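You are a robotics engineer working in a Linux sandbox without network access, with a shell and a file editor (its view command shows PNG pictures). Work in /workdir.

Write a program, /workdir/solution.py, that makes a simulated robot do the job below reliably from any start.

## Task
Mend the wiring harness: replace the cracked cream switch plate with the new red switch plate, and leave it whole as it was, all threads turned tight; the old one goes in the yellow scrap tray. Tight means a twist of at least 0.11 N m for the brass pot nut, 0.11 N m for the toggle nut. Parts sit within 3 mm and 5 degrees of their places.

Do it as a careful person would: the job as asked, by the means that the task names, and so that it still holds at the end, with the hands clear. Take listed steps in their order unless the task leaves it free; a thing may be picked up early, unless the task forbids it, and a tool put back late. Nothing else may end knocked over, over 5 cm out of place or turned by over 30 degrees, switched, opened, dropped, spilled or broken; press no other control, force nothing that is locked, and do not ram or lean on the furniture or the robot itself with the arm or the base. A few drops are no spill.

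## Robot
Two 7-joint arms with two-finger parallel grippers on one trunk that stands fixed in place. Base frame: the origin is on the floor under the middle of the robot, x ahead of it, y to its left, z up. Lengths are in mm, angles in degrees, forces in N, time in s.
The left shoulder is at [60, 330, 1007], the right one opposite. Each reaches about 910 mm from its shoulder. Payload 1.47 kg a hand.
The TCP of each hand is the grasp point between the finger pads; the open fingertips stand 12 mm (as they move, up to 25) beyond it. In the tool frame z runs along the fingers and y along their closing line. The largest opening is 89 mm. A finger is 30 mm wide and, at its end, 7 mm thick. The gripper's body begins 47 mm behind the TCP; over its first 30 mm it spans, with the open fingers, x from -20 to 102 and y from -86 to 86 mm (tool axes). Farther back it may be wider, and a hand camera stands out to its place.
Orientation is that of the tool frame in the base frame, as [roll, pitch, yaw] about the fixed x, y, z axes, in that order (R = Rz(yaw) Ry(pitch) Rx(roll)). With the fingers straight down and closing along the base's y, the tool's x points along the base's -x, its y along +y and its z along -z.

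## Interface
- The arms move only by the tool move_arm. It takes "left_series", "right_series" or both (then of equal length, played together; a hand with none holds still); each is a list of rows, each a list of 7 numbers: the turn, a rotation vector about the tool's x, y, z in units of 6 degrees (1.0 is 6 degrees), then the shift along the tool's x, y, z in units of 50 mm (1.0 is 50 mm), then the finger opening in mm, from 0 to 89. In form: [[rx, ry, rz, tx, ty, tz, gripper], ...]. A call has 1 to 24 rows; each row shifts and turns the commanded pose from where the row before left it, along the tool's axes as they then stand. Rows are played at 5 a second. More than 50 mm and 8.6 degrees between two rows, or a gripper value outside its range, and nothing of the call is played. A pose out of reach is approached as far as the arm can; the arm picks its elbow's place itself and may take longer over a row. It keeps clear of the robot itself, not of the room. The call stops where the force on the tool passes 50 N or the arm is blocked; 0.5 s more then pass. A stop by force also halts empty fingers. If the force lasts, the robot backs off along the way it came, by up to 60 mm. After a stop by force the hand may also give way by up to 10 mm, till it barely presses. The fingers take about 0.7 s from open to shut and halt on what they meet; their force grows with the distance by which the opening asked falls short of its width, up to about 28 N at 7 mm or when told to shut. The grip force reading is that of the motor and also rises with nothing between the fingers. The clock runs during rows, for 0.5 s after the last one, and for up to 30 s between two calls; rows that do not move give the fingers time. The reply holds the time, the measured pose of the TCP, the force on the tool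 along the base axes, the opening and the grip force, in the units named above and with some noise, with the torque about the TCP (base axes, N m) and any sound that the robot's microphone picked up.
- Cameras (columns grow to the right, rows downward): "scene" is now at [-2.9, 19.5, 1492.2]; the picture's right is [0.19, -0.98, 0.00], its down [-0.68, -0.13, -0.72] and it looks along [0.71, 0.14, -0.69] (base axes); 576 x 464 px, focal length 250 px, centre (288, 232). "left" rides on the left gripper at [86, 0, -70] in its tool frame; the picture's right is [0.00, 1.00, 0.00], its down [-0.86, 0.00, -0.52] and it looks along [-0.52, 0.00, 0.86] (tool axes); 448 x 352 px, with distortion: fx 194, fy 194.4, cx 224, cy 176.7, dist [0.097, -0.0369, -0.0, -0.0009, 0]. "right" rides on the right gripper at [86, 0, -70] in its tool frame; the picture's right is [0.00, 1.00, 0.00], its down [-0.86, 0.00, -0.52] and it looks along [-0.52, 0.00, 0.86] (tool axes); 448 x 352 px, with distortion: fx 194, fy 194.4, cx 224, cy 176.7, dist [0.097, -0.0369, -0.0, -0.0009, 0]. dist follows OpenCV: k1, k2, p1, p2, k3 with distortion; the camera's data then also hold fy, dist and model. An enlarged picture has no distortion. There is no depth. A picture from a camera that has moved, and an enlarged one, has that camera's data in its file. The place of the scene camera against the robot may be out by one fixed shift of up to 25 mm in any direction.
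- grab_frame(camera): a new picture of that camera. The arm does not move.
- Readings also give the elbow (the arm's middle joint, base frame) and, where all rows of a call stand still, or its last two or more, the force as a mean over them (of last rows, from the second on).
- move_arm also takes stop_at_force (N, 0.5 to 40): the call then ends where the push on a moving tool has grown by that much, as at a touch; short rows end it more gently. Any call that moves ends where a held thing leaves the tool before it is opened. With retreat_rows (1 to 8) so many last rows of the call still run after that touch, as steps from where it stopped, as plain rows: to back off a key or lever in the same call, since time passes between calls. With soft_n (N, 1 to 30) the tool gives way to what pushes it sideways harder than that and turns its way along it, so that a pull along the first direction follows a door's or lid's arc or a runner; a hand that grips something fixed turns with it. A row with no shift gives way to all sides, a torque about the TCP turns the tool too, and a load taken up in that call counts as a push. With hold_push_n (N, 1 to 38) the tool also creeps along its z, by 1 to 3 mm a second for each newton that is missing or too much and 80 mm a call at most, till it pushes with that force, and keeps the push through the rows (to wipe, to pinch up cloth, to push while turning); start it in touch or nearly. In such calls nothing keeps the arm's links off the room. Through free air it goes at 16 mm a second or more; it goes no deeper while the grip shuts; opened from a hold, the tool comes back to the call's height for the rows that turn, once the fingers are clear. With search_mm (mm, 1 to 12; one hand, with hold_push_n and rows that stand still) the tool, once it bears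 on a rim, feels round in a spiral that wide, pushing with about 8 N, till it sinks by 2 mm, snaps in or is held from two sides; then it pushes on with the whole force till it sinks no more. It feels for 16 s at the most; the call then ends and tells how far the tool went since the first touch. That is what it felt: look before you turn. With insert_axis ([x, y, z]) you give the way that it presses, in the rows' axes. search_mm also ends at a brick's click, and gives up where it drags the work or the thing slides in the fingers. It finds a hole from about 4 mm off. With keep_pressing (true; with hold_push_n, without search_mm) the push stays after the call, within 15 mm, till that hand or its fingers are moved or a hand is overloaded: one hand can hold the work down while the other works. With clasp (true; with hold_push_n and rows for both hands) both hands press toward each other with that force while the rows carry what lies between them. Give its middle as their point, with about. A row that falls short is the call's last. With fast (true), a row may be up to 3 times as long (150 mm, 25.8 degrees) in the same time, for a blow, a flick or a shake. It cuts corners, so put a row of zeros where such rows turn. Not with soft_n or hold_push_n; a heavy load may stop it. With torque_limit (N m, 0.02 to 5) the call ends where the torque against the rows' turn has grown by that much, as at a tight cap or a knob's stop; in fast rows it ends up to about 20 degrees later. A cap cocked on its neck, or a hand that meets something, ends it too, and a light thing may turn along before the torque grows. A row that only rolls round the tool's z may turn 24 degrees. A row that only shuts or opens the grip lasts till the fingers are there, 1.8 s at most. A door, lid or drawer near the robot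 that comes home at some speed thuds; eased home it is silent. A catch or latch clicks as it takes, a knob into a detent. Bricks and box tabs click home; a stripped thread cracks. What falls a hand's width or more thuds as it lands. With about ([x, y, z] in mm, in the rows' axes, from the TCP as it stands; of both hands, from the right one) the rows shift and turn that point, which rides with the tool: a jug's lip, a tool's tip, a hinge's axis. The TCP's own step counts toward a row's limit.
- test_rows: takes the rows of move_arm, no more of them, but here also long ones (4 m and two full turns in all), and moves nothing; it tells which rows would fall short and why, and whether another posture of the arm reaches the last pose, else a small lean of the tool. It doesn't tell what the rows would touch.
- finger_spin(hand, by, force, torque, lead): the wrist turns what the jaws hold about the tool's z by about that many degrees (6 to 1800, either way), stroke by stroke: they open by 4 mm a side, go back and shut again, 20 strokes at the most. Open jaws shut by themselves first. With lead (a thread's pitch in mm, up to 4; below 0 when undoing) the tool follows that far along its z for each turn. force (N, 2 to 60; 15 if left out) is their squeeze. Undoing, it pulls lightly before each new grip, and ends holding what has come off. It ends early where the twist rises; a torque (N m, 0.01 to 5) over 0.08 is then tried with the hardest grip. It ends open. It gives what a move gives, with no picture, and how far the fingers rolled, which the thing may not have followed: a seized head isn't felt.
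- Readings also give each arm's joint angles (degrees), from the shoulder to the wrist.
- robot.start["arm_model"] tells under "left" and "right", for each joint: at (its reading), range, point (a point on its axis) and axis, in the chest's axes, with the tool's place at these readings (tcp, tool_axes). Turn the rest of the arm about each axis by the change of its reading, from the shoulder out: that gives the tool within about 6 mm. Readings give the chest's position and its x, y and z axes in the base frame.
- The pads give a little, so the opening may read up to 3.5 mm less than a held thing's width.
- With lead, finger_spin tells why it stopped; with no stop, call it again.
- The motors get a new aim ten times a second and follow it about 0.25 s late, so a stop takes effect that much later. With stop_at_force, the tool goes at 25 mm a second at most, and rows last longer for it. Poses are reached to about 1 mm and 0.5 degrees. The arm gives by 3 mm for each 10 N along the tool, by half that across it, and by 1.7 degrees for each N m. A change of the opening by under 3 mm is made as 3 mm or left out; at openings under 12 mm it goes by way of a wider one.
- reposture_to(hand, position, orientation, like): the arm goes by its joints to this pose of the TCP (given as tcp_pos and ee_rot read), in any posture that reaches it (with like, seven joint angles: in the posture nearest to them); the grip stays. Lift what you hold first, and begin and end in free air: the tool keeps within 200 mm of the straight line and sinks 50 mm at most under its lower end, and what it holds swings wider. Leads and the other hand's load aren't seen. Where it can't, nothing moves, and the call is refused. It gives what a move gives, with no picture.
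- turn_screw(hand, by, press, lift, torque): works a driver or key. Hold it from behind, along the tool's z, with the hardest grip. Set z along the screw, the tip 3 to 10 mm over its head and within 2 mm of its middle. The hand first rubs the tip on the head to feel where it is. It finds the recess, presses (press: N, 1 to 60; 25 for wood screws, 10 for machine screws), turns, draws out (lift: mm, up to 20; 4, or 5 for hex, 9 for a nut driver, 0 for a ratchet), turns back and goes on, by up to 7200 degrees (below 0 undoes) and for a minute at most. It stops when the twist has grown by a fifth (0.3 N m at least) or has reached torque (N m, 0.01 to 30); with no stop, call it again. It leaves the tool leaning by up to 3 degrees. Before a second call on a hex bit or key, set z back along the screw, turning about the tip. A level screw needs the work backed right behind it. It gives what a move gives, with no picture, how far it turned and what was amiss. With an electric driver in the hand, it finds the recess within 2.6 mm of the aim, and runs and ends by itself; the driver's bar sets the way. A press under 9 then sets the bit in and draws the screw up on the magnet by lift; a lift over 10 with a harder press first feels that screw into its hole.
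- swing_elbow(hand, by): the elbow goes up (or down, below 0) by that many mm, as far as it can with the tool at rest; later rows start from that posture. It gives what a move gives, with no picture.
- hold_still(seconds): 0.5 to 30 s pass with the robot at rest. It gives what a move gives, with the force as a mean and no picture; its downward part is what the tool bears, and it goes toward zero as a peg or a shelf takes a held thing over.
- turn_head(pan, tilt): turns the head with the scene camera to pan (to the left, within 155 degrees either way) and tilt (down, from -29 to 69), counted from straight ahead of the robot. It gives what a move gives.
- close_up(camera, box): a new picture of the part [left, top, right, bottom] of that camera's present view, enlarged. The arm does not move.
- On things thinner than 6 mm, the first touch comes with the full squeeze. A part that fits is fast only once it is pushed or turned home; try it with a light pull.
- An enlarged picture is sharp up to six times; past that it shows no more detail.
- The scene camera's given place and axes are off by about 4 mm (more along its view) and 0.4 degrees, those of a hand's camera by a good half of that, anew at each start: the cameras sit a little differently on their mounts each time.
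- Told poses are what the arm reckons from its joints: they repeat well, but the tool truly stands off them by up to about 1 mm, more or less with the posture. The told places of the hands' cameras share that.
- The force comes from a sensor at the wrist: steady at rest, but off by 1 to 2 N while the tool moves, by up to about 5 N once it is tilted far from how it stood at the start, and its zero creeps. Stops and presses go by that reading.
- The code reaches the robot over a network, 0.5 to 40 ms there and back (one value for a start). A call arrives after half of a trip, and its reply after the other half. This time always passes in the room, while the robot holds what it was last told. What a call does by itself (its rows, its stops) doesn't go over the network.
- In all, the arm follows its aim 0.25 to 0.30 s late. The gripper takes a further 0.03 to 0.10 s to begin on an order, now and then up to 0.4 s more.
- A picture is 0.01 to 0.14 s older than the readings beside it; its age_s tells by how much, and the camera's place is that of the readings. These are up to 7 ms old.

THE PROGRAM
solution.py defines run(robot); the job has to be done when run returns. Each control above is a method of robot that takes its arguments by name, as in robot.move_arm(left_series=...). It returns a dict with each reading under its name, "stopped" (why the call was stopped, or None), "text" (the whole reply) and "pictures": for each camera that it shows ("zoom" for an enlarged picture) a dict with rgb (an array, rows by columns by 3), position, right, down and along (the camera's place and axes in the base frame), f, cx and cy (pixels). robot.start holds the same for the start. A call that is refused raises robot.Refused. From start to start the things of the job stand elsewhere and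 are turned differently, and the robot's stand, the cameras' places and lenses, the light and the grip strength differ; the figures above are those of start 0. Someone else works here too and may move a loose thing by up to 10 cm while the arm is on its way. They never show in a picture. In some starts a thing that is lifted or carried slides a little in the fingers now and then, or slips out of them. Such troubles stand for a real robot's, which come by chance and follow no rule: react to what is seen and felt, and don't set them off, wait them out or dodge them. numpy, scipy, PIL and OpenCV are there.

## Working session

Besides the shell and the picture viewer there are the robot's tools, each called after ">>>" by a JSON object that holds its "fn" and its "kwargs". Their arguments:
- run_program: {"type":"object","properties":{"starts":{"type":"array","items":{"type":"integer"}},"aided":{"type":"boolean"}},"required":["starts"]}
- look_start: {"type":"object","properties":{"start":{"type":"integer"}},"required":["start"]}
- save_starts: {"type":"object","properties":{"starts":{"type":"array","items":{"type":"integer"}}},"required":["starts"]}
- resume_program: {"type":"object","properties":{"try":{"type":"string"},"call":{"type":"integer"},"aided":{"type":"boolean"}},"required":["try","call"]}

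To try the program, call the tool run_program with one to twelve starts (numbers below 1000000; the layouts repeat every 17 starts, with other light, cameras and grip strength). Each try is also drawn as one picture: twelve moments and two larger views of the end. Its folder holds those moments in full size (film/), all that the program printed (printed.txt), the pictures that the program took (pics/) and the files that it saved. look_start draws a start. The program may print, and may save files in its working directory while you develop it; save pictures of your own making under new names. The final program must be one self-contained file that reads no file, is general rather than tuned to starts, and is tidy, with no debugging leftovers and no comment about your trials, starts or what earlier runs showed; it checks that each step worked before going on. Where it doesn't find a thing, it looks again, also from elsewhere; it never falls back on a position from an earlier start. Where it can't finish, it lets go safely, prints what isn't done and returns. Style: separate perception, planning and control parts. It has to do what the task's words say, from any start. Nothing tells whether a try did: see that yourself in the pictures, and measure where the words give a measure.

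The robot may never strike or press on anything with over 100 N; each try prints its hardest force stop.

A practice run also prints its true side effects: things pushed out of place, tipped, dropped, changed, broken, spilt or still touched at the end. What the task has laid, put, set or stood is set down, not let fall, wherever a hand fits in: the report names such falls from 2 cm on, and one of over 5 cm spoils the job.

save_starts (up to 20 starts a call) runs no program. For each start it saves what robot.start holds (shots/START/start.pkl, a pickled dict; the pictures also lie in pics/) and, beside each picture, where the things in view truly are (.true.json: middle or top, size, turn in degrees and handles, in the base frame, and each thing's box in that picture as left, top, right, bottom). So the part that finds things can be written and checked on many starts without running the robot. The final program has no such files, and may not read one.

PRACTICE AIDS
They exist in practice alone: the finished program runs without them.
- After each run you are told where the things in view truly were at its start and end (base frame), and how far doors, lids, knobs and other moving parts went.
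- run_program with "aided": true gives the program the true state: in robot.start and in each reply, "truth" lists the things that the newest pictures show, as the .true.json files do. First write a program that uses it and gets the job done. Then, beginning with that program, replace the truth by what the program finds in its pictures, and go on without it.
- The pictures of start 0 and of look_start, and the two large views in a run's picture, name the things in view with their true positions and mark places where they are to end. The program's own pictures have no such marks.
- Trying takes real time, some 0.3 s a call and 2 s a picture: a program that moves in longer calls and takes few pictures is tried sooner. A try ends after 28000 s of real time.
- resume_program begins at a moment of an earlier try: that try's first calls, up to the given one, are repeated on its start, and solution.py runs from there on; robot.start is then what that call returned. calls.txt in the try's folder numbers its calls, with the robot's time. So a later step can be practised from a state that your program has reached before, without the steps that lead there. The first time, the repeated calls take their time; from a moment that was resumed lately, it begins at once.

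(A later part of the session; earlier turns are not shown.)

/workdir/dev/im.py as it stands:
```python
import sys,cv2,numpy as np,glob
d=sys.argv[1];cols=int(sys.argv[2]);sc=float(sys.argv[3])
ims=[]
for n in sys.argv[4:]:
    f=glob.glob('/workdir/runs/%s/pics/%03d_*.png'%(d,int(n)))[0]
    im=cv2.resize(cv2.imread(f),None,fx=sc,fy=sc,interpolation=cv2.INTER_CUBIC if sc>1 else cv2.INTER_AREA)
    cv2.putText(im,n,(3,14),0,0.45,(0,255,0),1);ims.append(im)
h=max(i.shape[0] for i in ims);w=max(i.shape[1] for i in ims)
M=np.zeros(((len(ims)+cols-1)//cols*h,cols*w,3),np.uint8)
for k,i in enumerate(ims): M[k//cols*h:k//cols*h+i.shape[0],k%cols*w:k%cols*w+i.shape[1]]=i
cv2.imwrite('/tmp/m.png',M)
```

View /tmp/m.png

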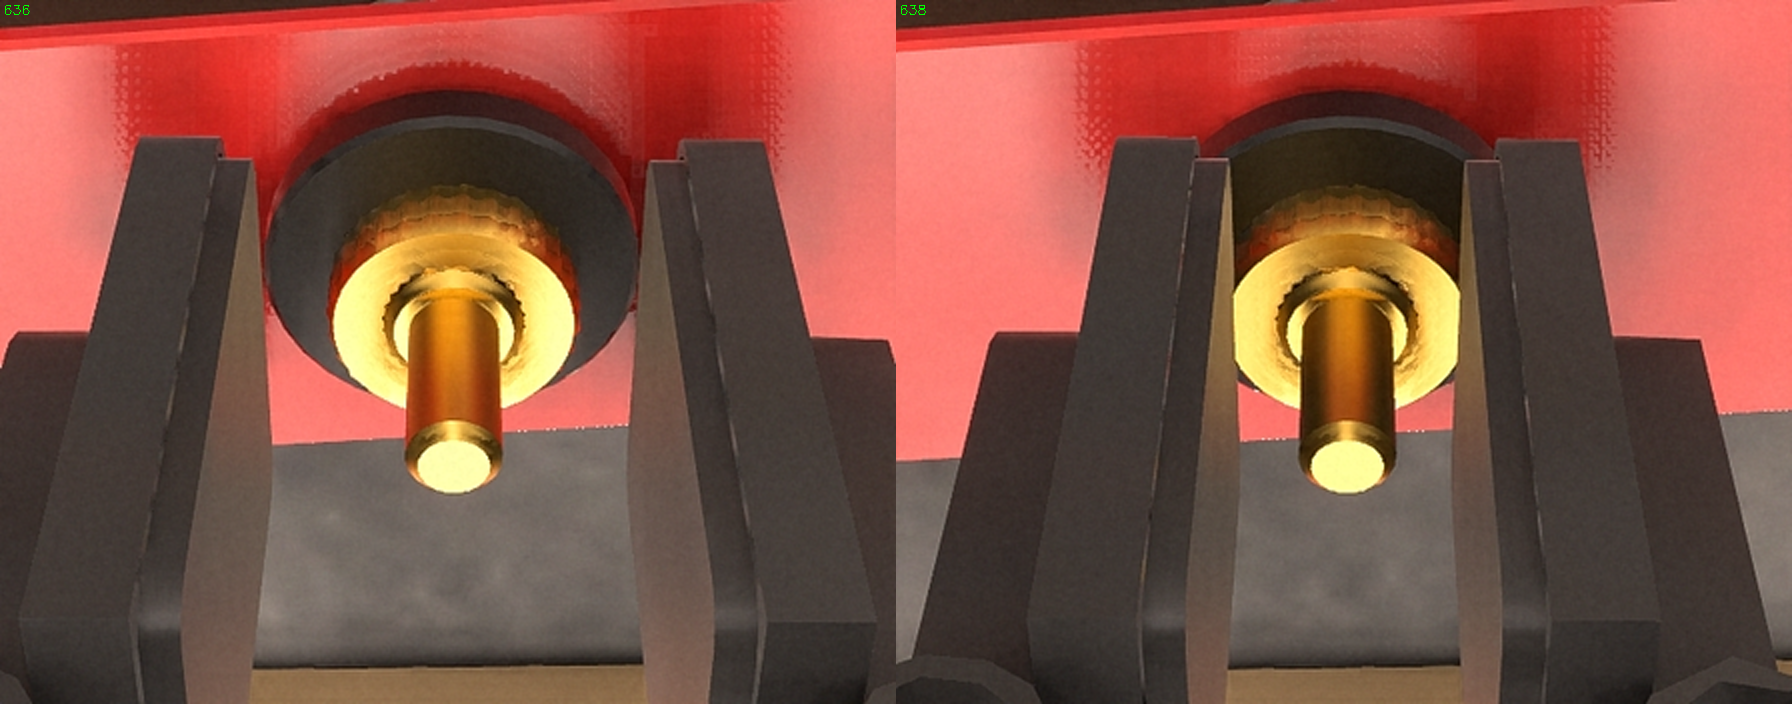

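```bash
cd /workdir; python3 dev/im.py 045_start41 4 1 23 43 48 774
```

```text
(no output)
```

View /tmp/m.png

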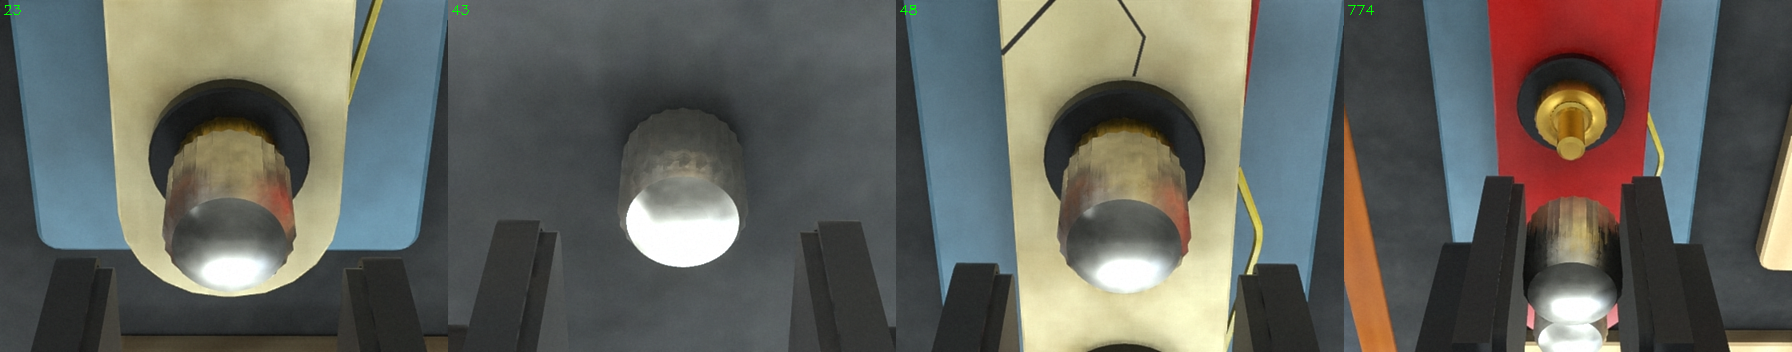

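```bash
cd /workdir; wc -l src/*.py; cat src/00_head.py src/10_geom.py
```

```text
   19 src/00_head.py
  128 src/10_geom.py
  291 src/20_perc.py
  127 src/22_things.py
  192 src/24_cams.py
  268 src/30_ctrl.py
  301 src/40_plan.py
  624 src/42_job.py
 1950 total
"""Replaces the cracked switch plate of a wiring harness with the new one.

Lengths are in mm, angles in degrees, forces in N, torques in N m; places are in the robot's base frame.
The file has four parts: geometry, perception, control and planning.
"""
import itertools
import math
from dataclasses import dataclass, field

import cv2
import numpy as np
from scipy import ndimage
from scipy.spatial import ConvexHull
from scipy.spatial.transform import Rotation


class Fault(Exception):
    """A step did not work."""


# ======================================================================================================
# Geometry
# ======================================================================================================

UP = np.array([0.0, 0.0, 1.0])
SHOULDERS = {"left": np.array([60.0, 330.0, 1007.0]), "right": np.array([60.0, -330.0, 1007.0])}
ARM_LENGTH = 649.0                  # shoulder to wrist centre, stretched
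WRIST_BACK, WRIST_SIDE = 247.0, 76.0  # wrist centre behind and beside the TCP
WIDE_OPEN = 89.0


def turn(vector):
    """The rotation matrix of a rotation vector in degrees."""
    return Rotation.from_rotvec(np.radians(vector)).as_matrix()


def turn_vector(matrix):
    return np.degrees(Rotation.from_matrix(matrix).as_rotvec())


def yawed(degrees):
    return turn([0.0, 0.0, degrees])


def wrap(degrees, period=360.0):
    return (degrees + period / 2) % period - period / 2


def unit(vector):
    return vector / np.linalg.norm(vector, axis=-1, keepdims=True)


def at(xy, z):
    return np.array([xy[0], xy[1], z], float)


def box(xs, ys, zs):
    return np.array(list(itertools.product(xs, ys, zs)), float)


def bearing(vector):
    return math.degrees(math.atan2(vector[1], vector[0]))


def tipped(heading, tilt):
    """Axes whose z leans toward a heading."""
    return yawed(heading) @ turn([0.0, tilt, 0.0])


def downward(heading, lean=0.0):
    """Tool axes with the fingers down and the camera looking along a heading, leant about the closing line."""
    return tipped(heading, lean) @ np.diag([-1.0, 1.0, -1.0])


def heading_of(axes):
    return bearing(axes[:, 1]) - 90.0


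def lean_of(axes):
    return math.degrees(math.asin(axes[2, 0]))


def tip_length(opening):
    """How far the fingertips stand beyond the TCP: the fingers swing on 55 mm links."""
    return math.sqrt(55.0 ** 2 - (opening / 2 - 9.0) ** 2) - 30.0


def reach_margin(side, position, axes):
    """How much farther the arm could stretch at this pose of the TCP."""
    wrist = position - WRIST_BACK * axes[:, 2] - SHOULDERS[side]
    along = wrist @ axes[:, 2]
    across = np.linalg.norm(wrist - along * axes[:, 2])
    return ARM_LENGTH - math.hypot(across - WRIST_SIDE, along)


def wrist_roll(side, position, heading):
    """About how far the wrist is rolled clockwise from the middle of its range."""
    return wrap(bearing(position - SHOULDERS[side]) - heading - 180.0)


def within_reach(side, position, axes, margin=15.0):
    """The position, drawn toward the shoulder as far as needed."""
    position = np.array(position, float)
    inward = unit(at(SHOULDERS[side] - position, 0.0))
    while reach_margin(side, position, axes) < margin:
        position += 2.0 * inward
    return position


@dataclass
class Pose:
    pos: np.ndarray
    axes: np.ndarray = field(default_factory=lambda: np.eye(3))

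    def place(self, points):
        """From the thing's own frame to the outer one."""
        return self.pos + np.asarray(points, float) @ self.axes.T

    def local(self, points):
        return (np.asarray(points, float) - self.pos) @ self.axes

    def carrying(self, inner):
        return Pose(self.place(inner.pos), self.axes @ inner.axes)

    def seen_from(self, frame):
        return Pose(frame.local(self.pos), frame.axes.T @ self.axes)

    def inverse(self):
        return Pose(np.zeros(3)).seen_from(self)

    def raised(self, height):
        return Pose(self.pos + height * UP, self.axes)

    def turned(self, degrees):
        return Pose(self.pos, self.axes @ yawed(degrees))

    def nudged(self, change):
        """Shifted and turned along and about its own axes."""
        return Pose(self.place(change[:3]), self.axes @ turn(change[3:]))

    @property
    def yaw(self):
        return bearing(self.axes[:, 0])

    @property
    def tilt(self):
        return math.degrees(math.acos(np.clip(self.axes[2, 2], -1.0, 1.0)))
```

```bash
cd /workdir; cat src/30_ctrl.py src/24_cams.py
```

```text
# ======================================================================================================
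# Control
# ======================================================================================================

class Hand:
    """One arm with its gripper and camera. It keeps track of the commanded pose and checks each move."""

    ROW_SHIFT, ROW_TURN, ROW_ROLL, MAX_ROWS = 40.0, 8.0, 23.0, 24

    def __init__(self, robot, side):
        self.robot, self.side, self.sounds = robot, side, ""
        self.read(robot.start)
        self.adopt_pose()
        self.camera = HandCamera(robot, side, self.pose)
        self.aim_opening = min(self.opening, WIDE_OPEN)

    def read(self, reply):
        value = lambda name: reply[f"{self.side}_{name}"]
        self.pos = np.array(value("tcp_pos"), float)
        self.axes = Rotation.from_euler("xyz", value("ee_rot"), degrees=True).as_matrix()
        self.force = np.array(reply.get(f"{self.side}_mean force", value("force")), float)
        self.twist = -float(np.dot(value("wrist_torque"), self.axes[:, 2]))
        self.opening, self.joints = value("opening"), list(value("joint angles"))
        self.stopped = reply["stopped"]
        self.sounds += "".join(line for line in reply["text"].splitlines() if line.startswith("heard"))

    def call(self, control, **arguments):
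        try:
            self.read(getattr(self.robot, control)(**arguments))
        except self.robot.Refused as refusal:
            raise Fault(f"{control} was refused for the {self.side} arm: {refusal}")
        if self.stopped and "left the tool" in self.stopped:
            self.adopt_pose()
            raise Fault("it slipped out of the fingers")

    def adopt_pose(self):
        self.aim, self.aim_axes = self.pos.copy(), self.axes.copy()

    @property
    def pose(self):
        return Pose(self.pos, self.axes)

    @property
    def tip(self):
        """The point between the fingertips."""
        return self.pos + self.axes[:, 2] * tip_length(self.opening)

    @property
    def wrist(self):
        """How far the wrist is rolled clockwise from the middle of its range."""
        return self.joints[6] * (1 if self.side == "right" else -1)

    def misses(self, pos, axes, shift, angle):
        return np.linalg.norm(self.pos - pos) > shift or np.linalg.norm(turn_vector(axes.T @ self.axes)) > angle

    def still_rows(self, count):
        return [[0.0] * 6 + [self.aim_opening]] * count

    def rows_to(self, pos, axes, step, roll, roll_step):
        """Rows along a straight line. With no roll given, the tool rolls the way round that the wrist allows."""
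        z0, z1 = self.aim_axes[:, 2], axes[:, 2]
        normal = np.cross(z0, z1)
        swung = math.degrees(math.atan2(np.linalg.norm(normal), z0 @ z1))
        swing = normal / max(np.linalg.norm(normal), 1e-9) * swung
        if roll is None:
            shoulder = SHOULDERS[self.side]
            roll = -self.wrist - wrap(bearing(pos - shoulder) - bearing(self.aim - shoulder))
        roll += wrap(turn_vector((turn(swing) @ self.aim_axes).T @ axes)[2] - roll)
        turning = abs(roll) / roll_step if swung < 1e-6 else (abs(roll) + swung) / self.ROW_TURN
        count = max(1, math.ceil(np.linalg.norm(pos - self.aim) / step), math.ceil(turning))
        rows, before = [], self.aim_axes
        for k in range(1, count + 1):
            after = turn(swing * k / count) @ self.aim_axes @ yawed(roll * k / count)
            shift = before.T @ (pos - self.aim) / count
            rows.append([*turn_vector(before.T @ after).round(7) / 6, *shift / 50, self.aim_opening])
            before = after
        return rows

    def play(self, rows, **options):
        rows = [[float(v) for v in row] for row in rows]
        for first in range(0, len(rows), self.MAX_ROWS):
            self.call("move_arm", **{f"{self.side}_series": rows[first:first + self.MAX_ROWS]}, **options)
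            if self.stopped:
                break

    def move(self, pos=None, axes=None, step=ROW_SHIFT, roll=None, roll_step=ROW_TURN, rest=0, **stops):
        """Goes toward a pose. Tells whether a stop that was asked for came, and fails on any other."""
        pos = self.aim if pos is None else np.array(pos, float)
        axes = self.aim_axes if axes is None else axes
        self.play(self.rows_to(pos, axes, step, roll, roll_step) + self.still_rows(rest), **stops)
        way = pos - self.aim
        if not self.stopped:
            self.aim, self.aim_axes = pos.copy(), axes.copy()
        elif "row's line" in self.stopped and np.linalg.norm(way) > 0.1:
            self.aim = self.aim + unit(way) * ((self.pos - self.aim) @ unit(way))
        else:
            self.adopt_pose()
        if self.stopped and not stops:
            raise Fault(f"the {self.side} arm was stopped: {self.stopped}")
        return bool(self.stopped)

    def set_pose(self, pos, axes):
        """Commands a pose that the tool is already close to, which clears what the rows' sum has drifted."""
        self.call("reposture_to", hand=self.side, position=[float(v) for v in pos], like=self.joints,
                  orientation=[float(v) for v in Rotation.from_matrix(axes).as_euler("xyz", degrees=True)])
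        self.aim, self.aim_axes = pos.copy(), axes.copy()

    def travel(self, pos=None, axes=None, opening=None, step=ROW_SHIFT, exact=False):
        """Goes to a pose in free air and makes sure that it has arrived."""
        pos = self.aim if pos is None else np.array(pos, float)
        axes = self.aim_axes if axes is None else axes
        if opening is not None:
            self.aim_opening = float(np.clip(opening, 0.0, WIDE_OPEN))
        for _ in range(3):
            self.move(pos, axes, step, rest=1)
            if not self.misses(pos, axes, 5.0, 3.0):
                break
            self.adopt_pose()
        else:
            raise Fault(f"the {self.side} arm does not reach {pos.round()}")
        if exact or self.misses(pos, axes, 1.5, 0.7):
            self.set_pose(pos, axes)

    def home_in(self, tool, point):
        """Takes the last tenths of a millimetre off a held point's way to where a pose puts it, by aiming past."""
        for slack in np.linspace(0.25, 0.6, 8):
            shift, spin = at(tool.place(point) - self.pose.place(point), 0.0), turn_vector(tool.axes @ self.axes.T)[2]
            if np.linalg.norm(shift) < slack and abs(spin) < 0.8 * slack:
                break
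            self.move(self.aim + 0.8 * shift, yawed(spin) @ self.aim_axes, rest=1)

    def rise(self, height, step=ROW_SHIFT, **stops):
        return self.move(at(self.aim, height), step=step, **stops)

    def descend(self, lowest, slow=7.0, force=2.0):
        """Goes straight down, the last stretch slowly, and tells whether it came to bear on something."""
        if self.aim[2] > lowest + slow + 2 and self.rise(lowest + slow, step=3.0, stop_at_force=force + 1):
            return True
        return self.aim[2] > lowest + 0.1 and self.rise(lowest, step=1.0, stop_at_force=force)

    def lift(self, height, force):
        """Goes straight up, slowly at first, and fails if something holds it back."""
        for z, step in ((min(self.aim[2] + 12, height), 2.0), (height, 5.0)):
            if self.rise(z, step, stop_at_force=force):
                raise Fault("it is caught")

    def resists_pull(self):
        """Tries with a light pull whether the held thing is fast."""
        height = self.aim[2]
        fast = self.rise(height + 3.0, step=0.75, stop_at_force=3.0)
        self.rise(height)
        return fast

    def feel_into_place(self, width, push=4.0):
        """Feels round in a spiral till the held part sinks, then takes the push off it."""
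        down = [float(v) for v in self.aim_axes.T @ -UP]
        self.play(self.still_rows(3), hold_push_n=push, search_mm=width, insert_axis=down)
        self.set_pose(self.pos + 0.5 * UP, self.aim_axes)

    def set_fingers(self, opening):
        """Opens or shuts the fingers. The arm yields upward where they bear on something, so the aim follows."""
        self.aim_opening = float(np.clip(opening, 0.0, WIDE_OPEN))
        self.play(self.still_rows(1))
        if self.stopped:
            self.adopt_pose()
        elif self.pos[2] - self.aim[2] > 0.9:
            self.aim[2] = self.pos[2]
        return self.opening

    def grip(self, width):
        """Shuts the fingers and makes sure that they hold something of this width."""
        if not width - 3.5 < self.set_fingers(0.0) < width + 1.5:
            raise Fault(f"the fingers closed to {self.opening:.1f} mm where {width:.0f} mm were expected")

    def roll_by(self, degrees, pos=None, roll_step=ROW_ROLL, **stops):
        """Rolls the tool clockwise about its axis. Returns how far it got."""
        before = self.aim_axes
        stopped = self.move(pos, before @ yawed(degrees), roll=degrees, roll_step=roll_step, **stops)
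        if not stopped:
            return degrees
        middle = degrees / 2
        return middle + wrap(turn_vector(before.T @ self.axes)[2] - middle)

    def mean_twist(self, readings=4):
        """The twist with which the held thing resists a clockwise roll."""
        twists = [self.twist]
        for _ in range(readings - 1):
            self.play(self.still_rows(1))
            twists.append(self.twist)
        return float(np.mean(twists))


class NutDriver:
    """Turns a nut with the fingertips, stroke by stroke. Way 1 is clockwise, way -1 undoes."""

    STROKE = 225.0              # whole flats of the nut, so that each new grip lies on flats again
    THREAD = 6.05 * 360.0       # from loose to tight
    SEATED_TWIST, ENOUGH_TWIST, AIM_TWIST = 0.15, 0.15, 0.19

    def __init__(self, hand, kind, seat, way):
        """Brings the fingertips down round the nut till they touch its seat."""
        self.hand, self.kind, self.way = hand, kind, way
        self.axes = downward(bearing(seat - SHOULDERS[hand.side]) - 180.0 + way * self.STROKE / 2)
        hand.travel(at(seat, hand.aim[2]), self.axes, opening=kind.width + 8)
        hand.travel(opening=kind.width + 4.5, exact=True)
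        level = seat[2] + tip_length(hand.opening)
        if not hand.descend(level - 4.0, slow=8.5) or hand.pos[2] > level + 2.0:
            raise Fault(f"the fingers do not get down round the {kind.name}")
        self.middle = at(seat, hand.pos[2] + 1.15)
        hand.move(self.middle + 0.25 * way * UP, rest=1)

    def stroke(self, **stops):
        self.hand.grip(self.kind.width)
        return self.hand.roll_by(self.way * self.STROKE, self.middle - 0.25 * self.way * UP, **stops)

    def wind_back(self):
        """Lets go and rolls back by whole flats."""
        hand, start = self.hand, self.middle + 0.25 * self.way * UP
        axes = self.axes @ yawed(wrap(turn_vector(self.axes.T @ hand.aim_axes)[2], 45.0))
        hand.set_fingers(self.kind.width + 8)
        hand.move(start, axes, roll_step=hand.ROW_ROLL)
        if hand.misses(start, axes, 1.0, 0.7):
            hand.travel(exact=True)

    def undo(self):
        """Ends with the loose nut in the fingers."""
        for count in range(1, 22):
            self.stroke()
            if count * self.STROKE > self.THREAD and not self.hand.resists_pull():
                return
            self.wind_back()
        raise Fault(f"the {self.kind.name} does not come off")

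    def start(self):
        for _ in range(3):
            self.stroke()
            started = self.hand.resists_pull()
            self.wind_back()
            if started:
                return
        raise Fault(f"the {self.kind.name} does not take the thread")

    def run_down(self):
        """Turns a started nut till it is tight, and returns the twist that it took."""
        turned = self.STROKE
        for _ in range(14):
            rolled = self.stroke(torque_limit=self.SEATED_TWIST)
            turned += rolled
            self.wind_back()
            if rolled < self.STROKE or turned > self.THREAD:
                twist = self.tighten()
                if twist >= self.ENOUGH_TWIST:
                    return twist
        raise Fault(f"the {self.kind.name} does not get tight")

    def tighten(self):
        """Rolls on through a flat in small steps. Returns the greatest twist that two steps in a row averaged."""
        hand, twists, greatest = self.hand, [0.0], 0.0
        zero = hand.mean_twist()
        hand.grip(self.kind.width)
        while len(twists) <= 16 and greatest < self.AIM_TWIST:
            hand.roll_by(4.0, self.middle)
            twists.append(hand.twist - zero)
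            greatest = max(greatest, float(np.mean(twists[-2:])))
        self.wind_back()
        return greatest


# ======================================================================================================
# Perception: the cameras
# ======================================================================================================

class BenchMap:
    """A picture of the head's camera laid out on the bench, with its colours counted from the bench's grey."""

    CELL = 3.0

    def __init__(self, view):
        self.view = view
        xs, ys = np.arange(280.0, 960.0, self.CELL), np.arange(-600.0, 600.0, self.CELL)
        self.points = np.dstack([*np.meshgrid(xs, ys, indexing="ij"), np.full((len(xs), len(ys)), BENCH_HEIGHT + 5)])
        pixels = view.project(self.points)
        self.seen = view.shows(pixels)
        red, green, blue = np.moveaxis(np.log(view.sample(cv2.GaussianBlur(view.rgb, None, 0.7), pixels) + 4), 2, 0)
        colours = np.dstack([red - green, blue - green, green])
        dark = colours[self.seen & (green <= np.median(green[self.seen]))]
        grey = np.median(dark, axis=0)
        for _ in range(8):
            grey = np.average(dark, axis=0, weights=np.exp(-(((dark - grey) / [0.1, 0.1, 0.3]) ** 2).sum(axis=1)))
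        self.red, self.blue, self.light = np.moveaxis(colours - grey, 2, 0)
        self.yellow = (self.blue < -0.6) & (np.abs(self.red) < 0.45) & (self.light > 0.6)

    def patches(self, mask, length, width, height):
        """The best few poses of oblongs of this size in a mask, at a height over the bench."""
        ticks = self.CELL * np.arange(-45, 46)
        cells = np.dstack([*np.meshgrid(ticks, ticks, indexing="ij"), np.zeros((91, 91))])
        yaws, scores, image = np.arange(0.0, 180.0, 6.0), [], (mask & self.seen).astype(np.float32)
        for yaw in yaws:
            outside = (np.abs(cells @ yawed(yaw))[..., :2] - [length / 2, width / 2]).max(axis=2)
            inside, band = outside < 0, (outside > 5) & (outside < 20)
            kernel = inside / inside.sum() - band / band.sum()
            scores.append(cv2.filter2D(image, -1, kernel, borderType=cv2.BORDER_CONSTANT))
        score, yaw = np.max(scores, axis=0), yaws[np.argmax(scores, axis=0)]
        poses = []
        while len(poses) < 4 and score.max() > 0.12:
            cell = np.unravel_index(score.argmax(), score.shape)
            poses.append(Pose(self.view.at_height(self.points[cell], BENCH_HEIGHT + height), yawed(yaw[cell])))
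            score[np.linalg.norm(self.points - self.points[cell], axis=2) < length / 2] = 0.0
        return poses

    def find(self, shape, poses):
        turned = [pose.turned(yaw) for pose in poses for yaw in (-3, 3)]
        match = turned and search(self.view, shape, turned, 18.0, 2.0, [4, 4, 8, 0, 0, 3])
        return match.pose if match and match.quality > 0.5 else None

    def holder(self, shape):
        blue = (self.red < -0.11) & (self.blue > 0.03) & (self.light > 0.1)
        return self.find(shape, [pose.raised(36.0) for pose in self.patches(blue, 200.0, 84.0, 8.0)])

    def new_plate(self):
        red = (self.red > 0.55) & (self.blue > -0.35)
        return self.find(PLATE, self.patches(red, PLATE_LENGTH - 6, PLATE_WIDTH - 4, REST_HEIGHT)[:1])

    def tray(self):
        return self.find(TRAY, [pose.raised(-12.0) for pose in self.patches(self.yellow, 208.0, 84.0, 12.0)[:1]])

    def peg_board(self):
        wood = (self.red > 0.08) & (self.blue < -0.15) & (self.light > 0.8)
        return self.find(BOARD, self.patches(wood & ~self.yellow, 204.0, 92.0, BOARD_HEIGHT)[:1])

    def floor_plan(self, holder, known):
        """For each point: how far the bare bench round the holder reaches, and whether an unknown thing covers it."""
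        plain = self.seen & (np.hypot(self.red, self.blue) < 0.15) & (np.abs(self.light) < 0.45)
        areas, _ = ndimage.label(ndimage.binary_opening(plain))
        near = np.abs(holder.local(self.points)[..., :2] / [115.0, 57.0]).max(axis=2) < 1
        bare = np.isin(areas, areas[near & (areas > 0)])
        room = self.CELL * ndimage.distance_transform_edt(np.pad(bare, 1))[1:-1, 1:-1]
        behind_front_edge = np.maximum.accumulate(bare, axis=0)
        self.view.hide(known)
        unknown = ndimage.binary_erosion(self.view.shows(self.view.project(self.points)), iterations=4)
        return room.ravel(), (behind_front_edge & unknown & ~bare).ravel()


class HandCamera:
    """Takes enlarged pictures with a hand's camera, and corrects them for how it sits on its mount."""

    def __init__(self, robot, side, tool):
        self.robot, self.side = robot, side
        self.frame = View(robot.grab_frame(camera=side)["pictures"][side])
        self.told_mount = self.mount = self.frame.eye.seen_from(tool)
        self.calibrated = False

    def look(self, tool, opening, points):
        """A picture that just holds the points, with the gripper left out."""
        self.frame.eye = tool.carrying(self.mount)
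        size, pixels = self.frame.size, self.frame.project(points)
        low, high = np.clip(pixels.min(axis=0) - 4, 0, size), np.clip(pixels.max(axis=0) + 4, 0, size)
        half = size / 2 * np.clip(((high - low) / size).max(), 1 / 6, 1.0)
        middle = np.clip((low + high) / 2, half, size - half)
        window = [float(v) for v in np.clip(np.concatenate([middle - half, middle + half]), 0, np.tile(size, 2))]
        view = View(self.robot.close_up(camera=self.side, box=window)["pictures"]["zoom"])
        view.tool = view.eye.carrying(self.told_mount.inverse())
        view.eye = view.tool.carrying(self.mount)
        view.hide(gripper_shape(opening).placed(view.tool))
        return view

    def calibrate(self, sightings, shape):
        """From pictures of a level thing taken half a turn apart: corrects the mount and gives the thing's pose."""
        views = [view for view, _ in sightings]
        level = Pose(np.mean([pose.pos for _, pose in sightings], axis=0), yawed(sightings[0][1].yaw))
        shift = Pose(np.mean([(pose.pos - level.pos) @ view.tool.axes for view, pose in sightings], axis=0) * [1, 1, 0])

        def unknowns(change):
            return level.nudged([*change[:3], 0, 0, change[3]]), shift.nudged([*change[4:6], 0, *change[6:], 0])

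        def poses(change):
            thing, error = unknowns(change)
            return [view.tool.carrying(error).carrying(thing.seen_from(view.tool)) for view in views]

        thing, error = unknowns(align(views, shape, poses, [3, 3, 3, 1, 3, 3, 0.2, 0.2], 4.0))
        self.mount, self.calibrated = self.mount.seen_from(error), True
        return thing

    def correct_height(self, seen, felt):
        self.mount = Pose(self.mount.pos + (seen - felt) * UP, self.mount.axes)


def surroundings(shape, pose, margin):
    """Points round a thing, for a picture with a margin."""
    corners = pose.place(shape.corners[::4])
    return np.vstack([corners + [x, y, 0.0] for x in (-margin, margin) for y in (-margin, margin)])


def find_oblong(view, outline, details, poses, reach, leeway):
    """Finds a thing by its outline, and tells by its details which way round it lies."""
    match = search(view, outline, poses, reach, 1.0 if reach < 15 else 2.0, leeway)
    end = max((0, 180), key=lambda end: fit(view, details, match.pose.turned(end), [0.3, 0.3, 0.3, 0, 0, 0.1]).quality)
    pose = fit(view, outline + details, match.pose.turned(end), leeway, 3.0).pose
    return rate(view, outline, pose)


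def locate_part(views, kind, middles, last_axis):
    """How a part lies, at any tilt. Its ends are hard to tell apart, so the way in which it last pointed counts too."""
    leeway, middle = [2, 2, 2, 8, 8, 0], middles.mean(axis=0)
    match = locate(views, kind.shape, kind.poses_about(middle), middles - middle, leeway)
    ends = match, fit_to_all(views, kind.shape, kind.end_for_end(match.pose), leeway)
    if kind.two_faced:
        return min(ends, key=lambda end: end.pose.tilt)
    return max(ends, key=lambda end: end.quality + 0.1 * end.pose.axes[:2, 2] @ last_axis[:2])


def plate_poses(middle, yaws, pitches=(0,), rolls=(0,)):
    return [Pose(middle, tipped(yaw, pitch) @ turn([roll, 0.0, 0.0])) for yaw, pitch, roll in box(yaws, pitches, rolls)]


def spot_plate(view, middle, yaw, is_red):
    """The rough pose of a red or cream plate near a place, in a wide picture; None if there is none."""
    poses = [pose for height in (4.0, 30.0, 60.0)
             for pose in plate_poses(middle + height * UP, yaw + np.arange(-60, 61, 4), rolls=(0, -45, 45))]
    for match in scan(view, PLATE, poses, 96.0, 4.0, wary=True):
        red, blue = view.tint(match.pose.place(box(np.arange(-75.0, 76.0, 10.0), (-12.0, 12.0), (0.0,))))
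        if red > 0.4 if is_red else abs(red) < 0.25 and blue < -0.15:
            return match.pose
    return None


def locate_plate(views, rough, middles):
    """How a plate lies, at any tilt and either way round."""
    leeway, middle = [2, 2, 2, 6, 3, 2], np.mean(middles, axis=0)
    poses = plate_poses(middle, rough.yaw + np.array([-6, -3, 0, 3, 6]), np.arange(-30, 31, 6), np.arange(-60, 61, 20))
    pose = locate(views, PLATE, poses, middles - middle, leeway).pose
    return ranked(fit_to_all(views, PLATE + HOLES, pose.turned(end), leeway) for end in (0, 180))[0]


def steadied(view, shape, match, expected):
    """A picture tells a plate's depth and tilt poorly: the expected ones are taken if they match about as well."""
    if abs(match.pose.pos[2] - expected.pos[2]) > 4.5 or match.pose.seen_from(expected).tilt > 4.0:
        return match
    axes = yawed(match.pose.yaw - expected.yaw) @ expected.axes
    steady = fit(view, shape, Pose(view.at_height(match.pose.pos, expected.pos[2]), axes), [1, 1, 0, 0, 0, 0.5])
    return steady if steady.quality > match.quality - 0.04 else match


def held_pose(view, shape, taken, is_round):
    """Where a thing lies in the fingers, in the tool frame. Since it was taken it can have slid and turned.

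    A bevel makes a round part look smaller and so lower than it is: low matches have to be clearly better.
    """
    start, spin = view.tool.carrying(taken), 0.0 if is_round else 0.7
    starts = [start.nudged([0, 0, z, 0, tilt, 0]) for z in (3, 0, -3, -7) for tilt in (0, -12, 12, -24, 24)]
    unmoved = search(view, shape, [start], 4.0, 0.5, [1, 0.7, 0, 2, 0, spin]).pose
    leeway = [2, 0.7, 2, 2, 6, spin]
    matches = candidates(view, shape, starts, 8.0, 0.7, leeway) + [fit(view, shape, unmoved, leeway, 3.0)]
    if is_round:
        match = max(matches, key=lambda match: match.quality - 0.03 * max(start.pos[2] - match.pose.pos[2], 0.0))
    else:
        match = steadied(view, shape, ranked(matches)[0], start)
    return Match(match.pose.seen_from(view.tool), match.quality)
```

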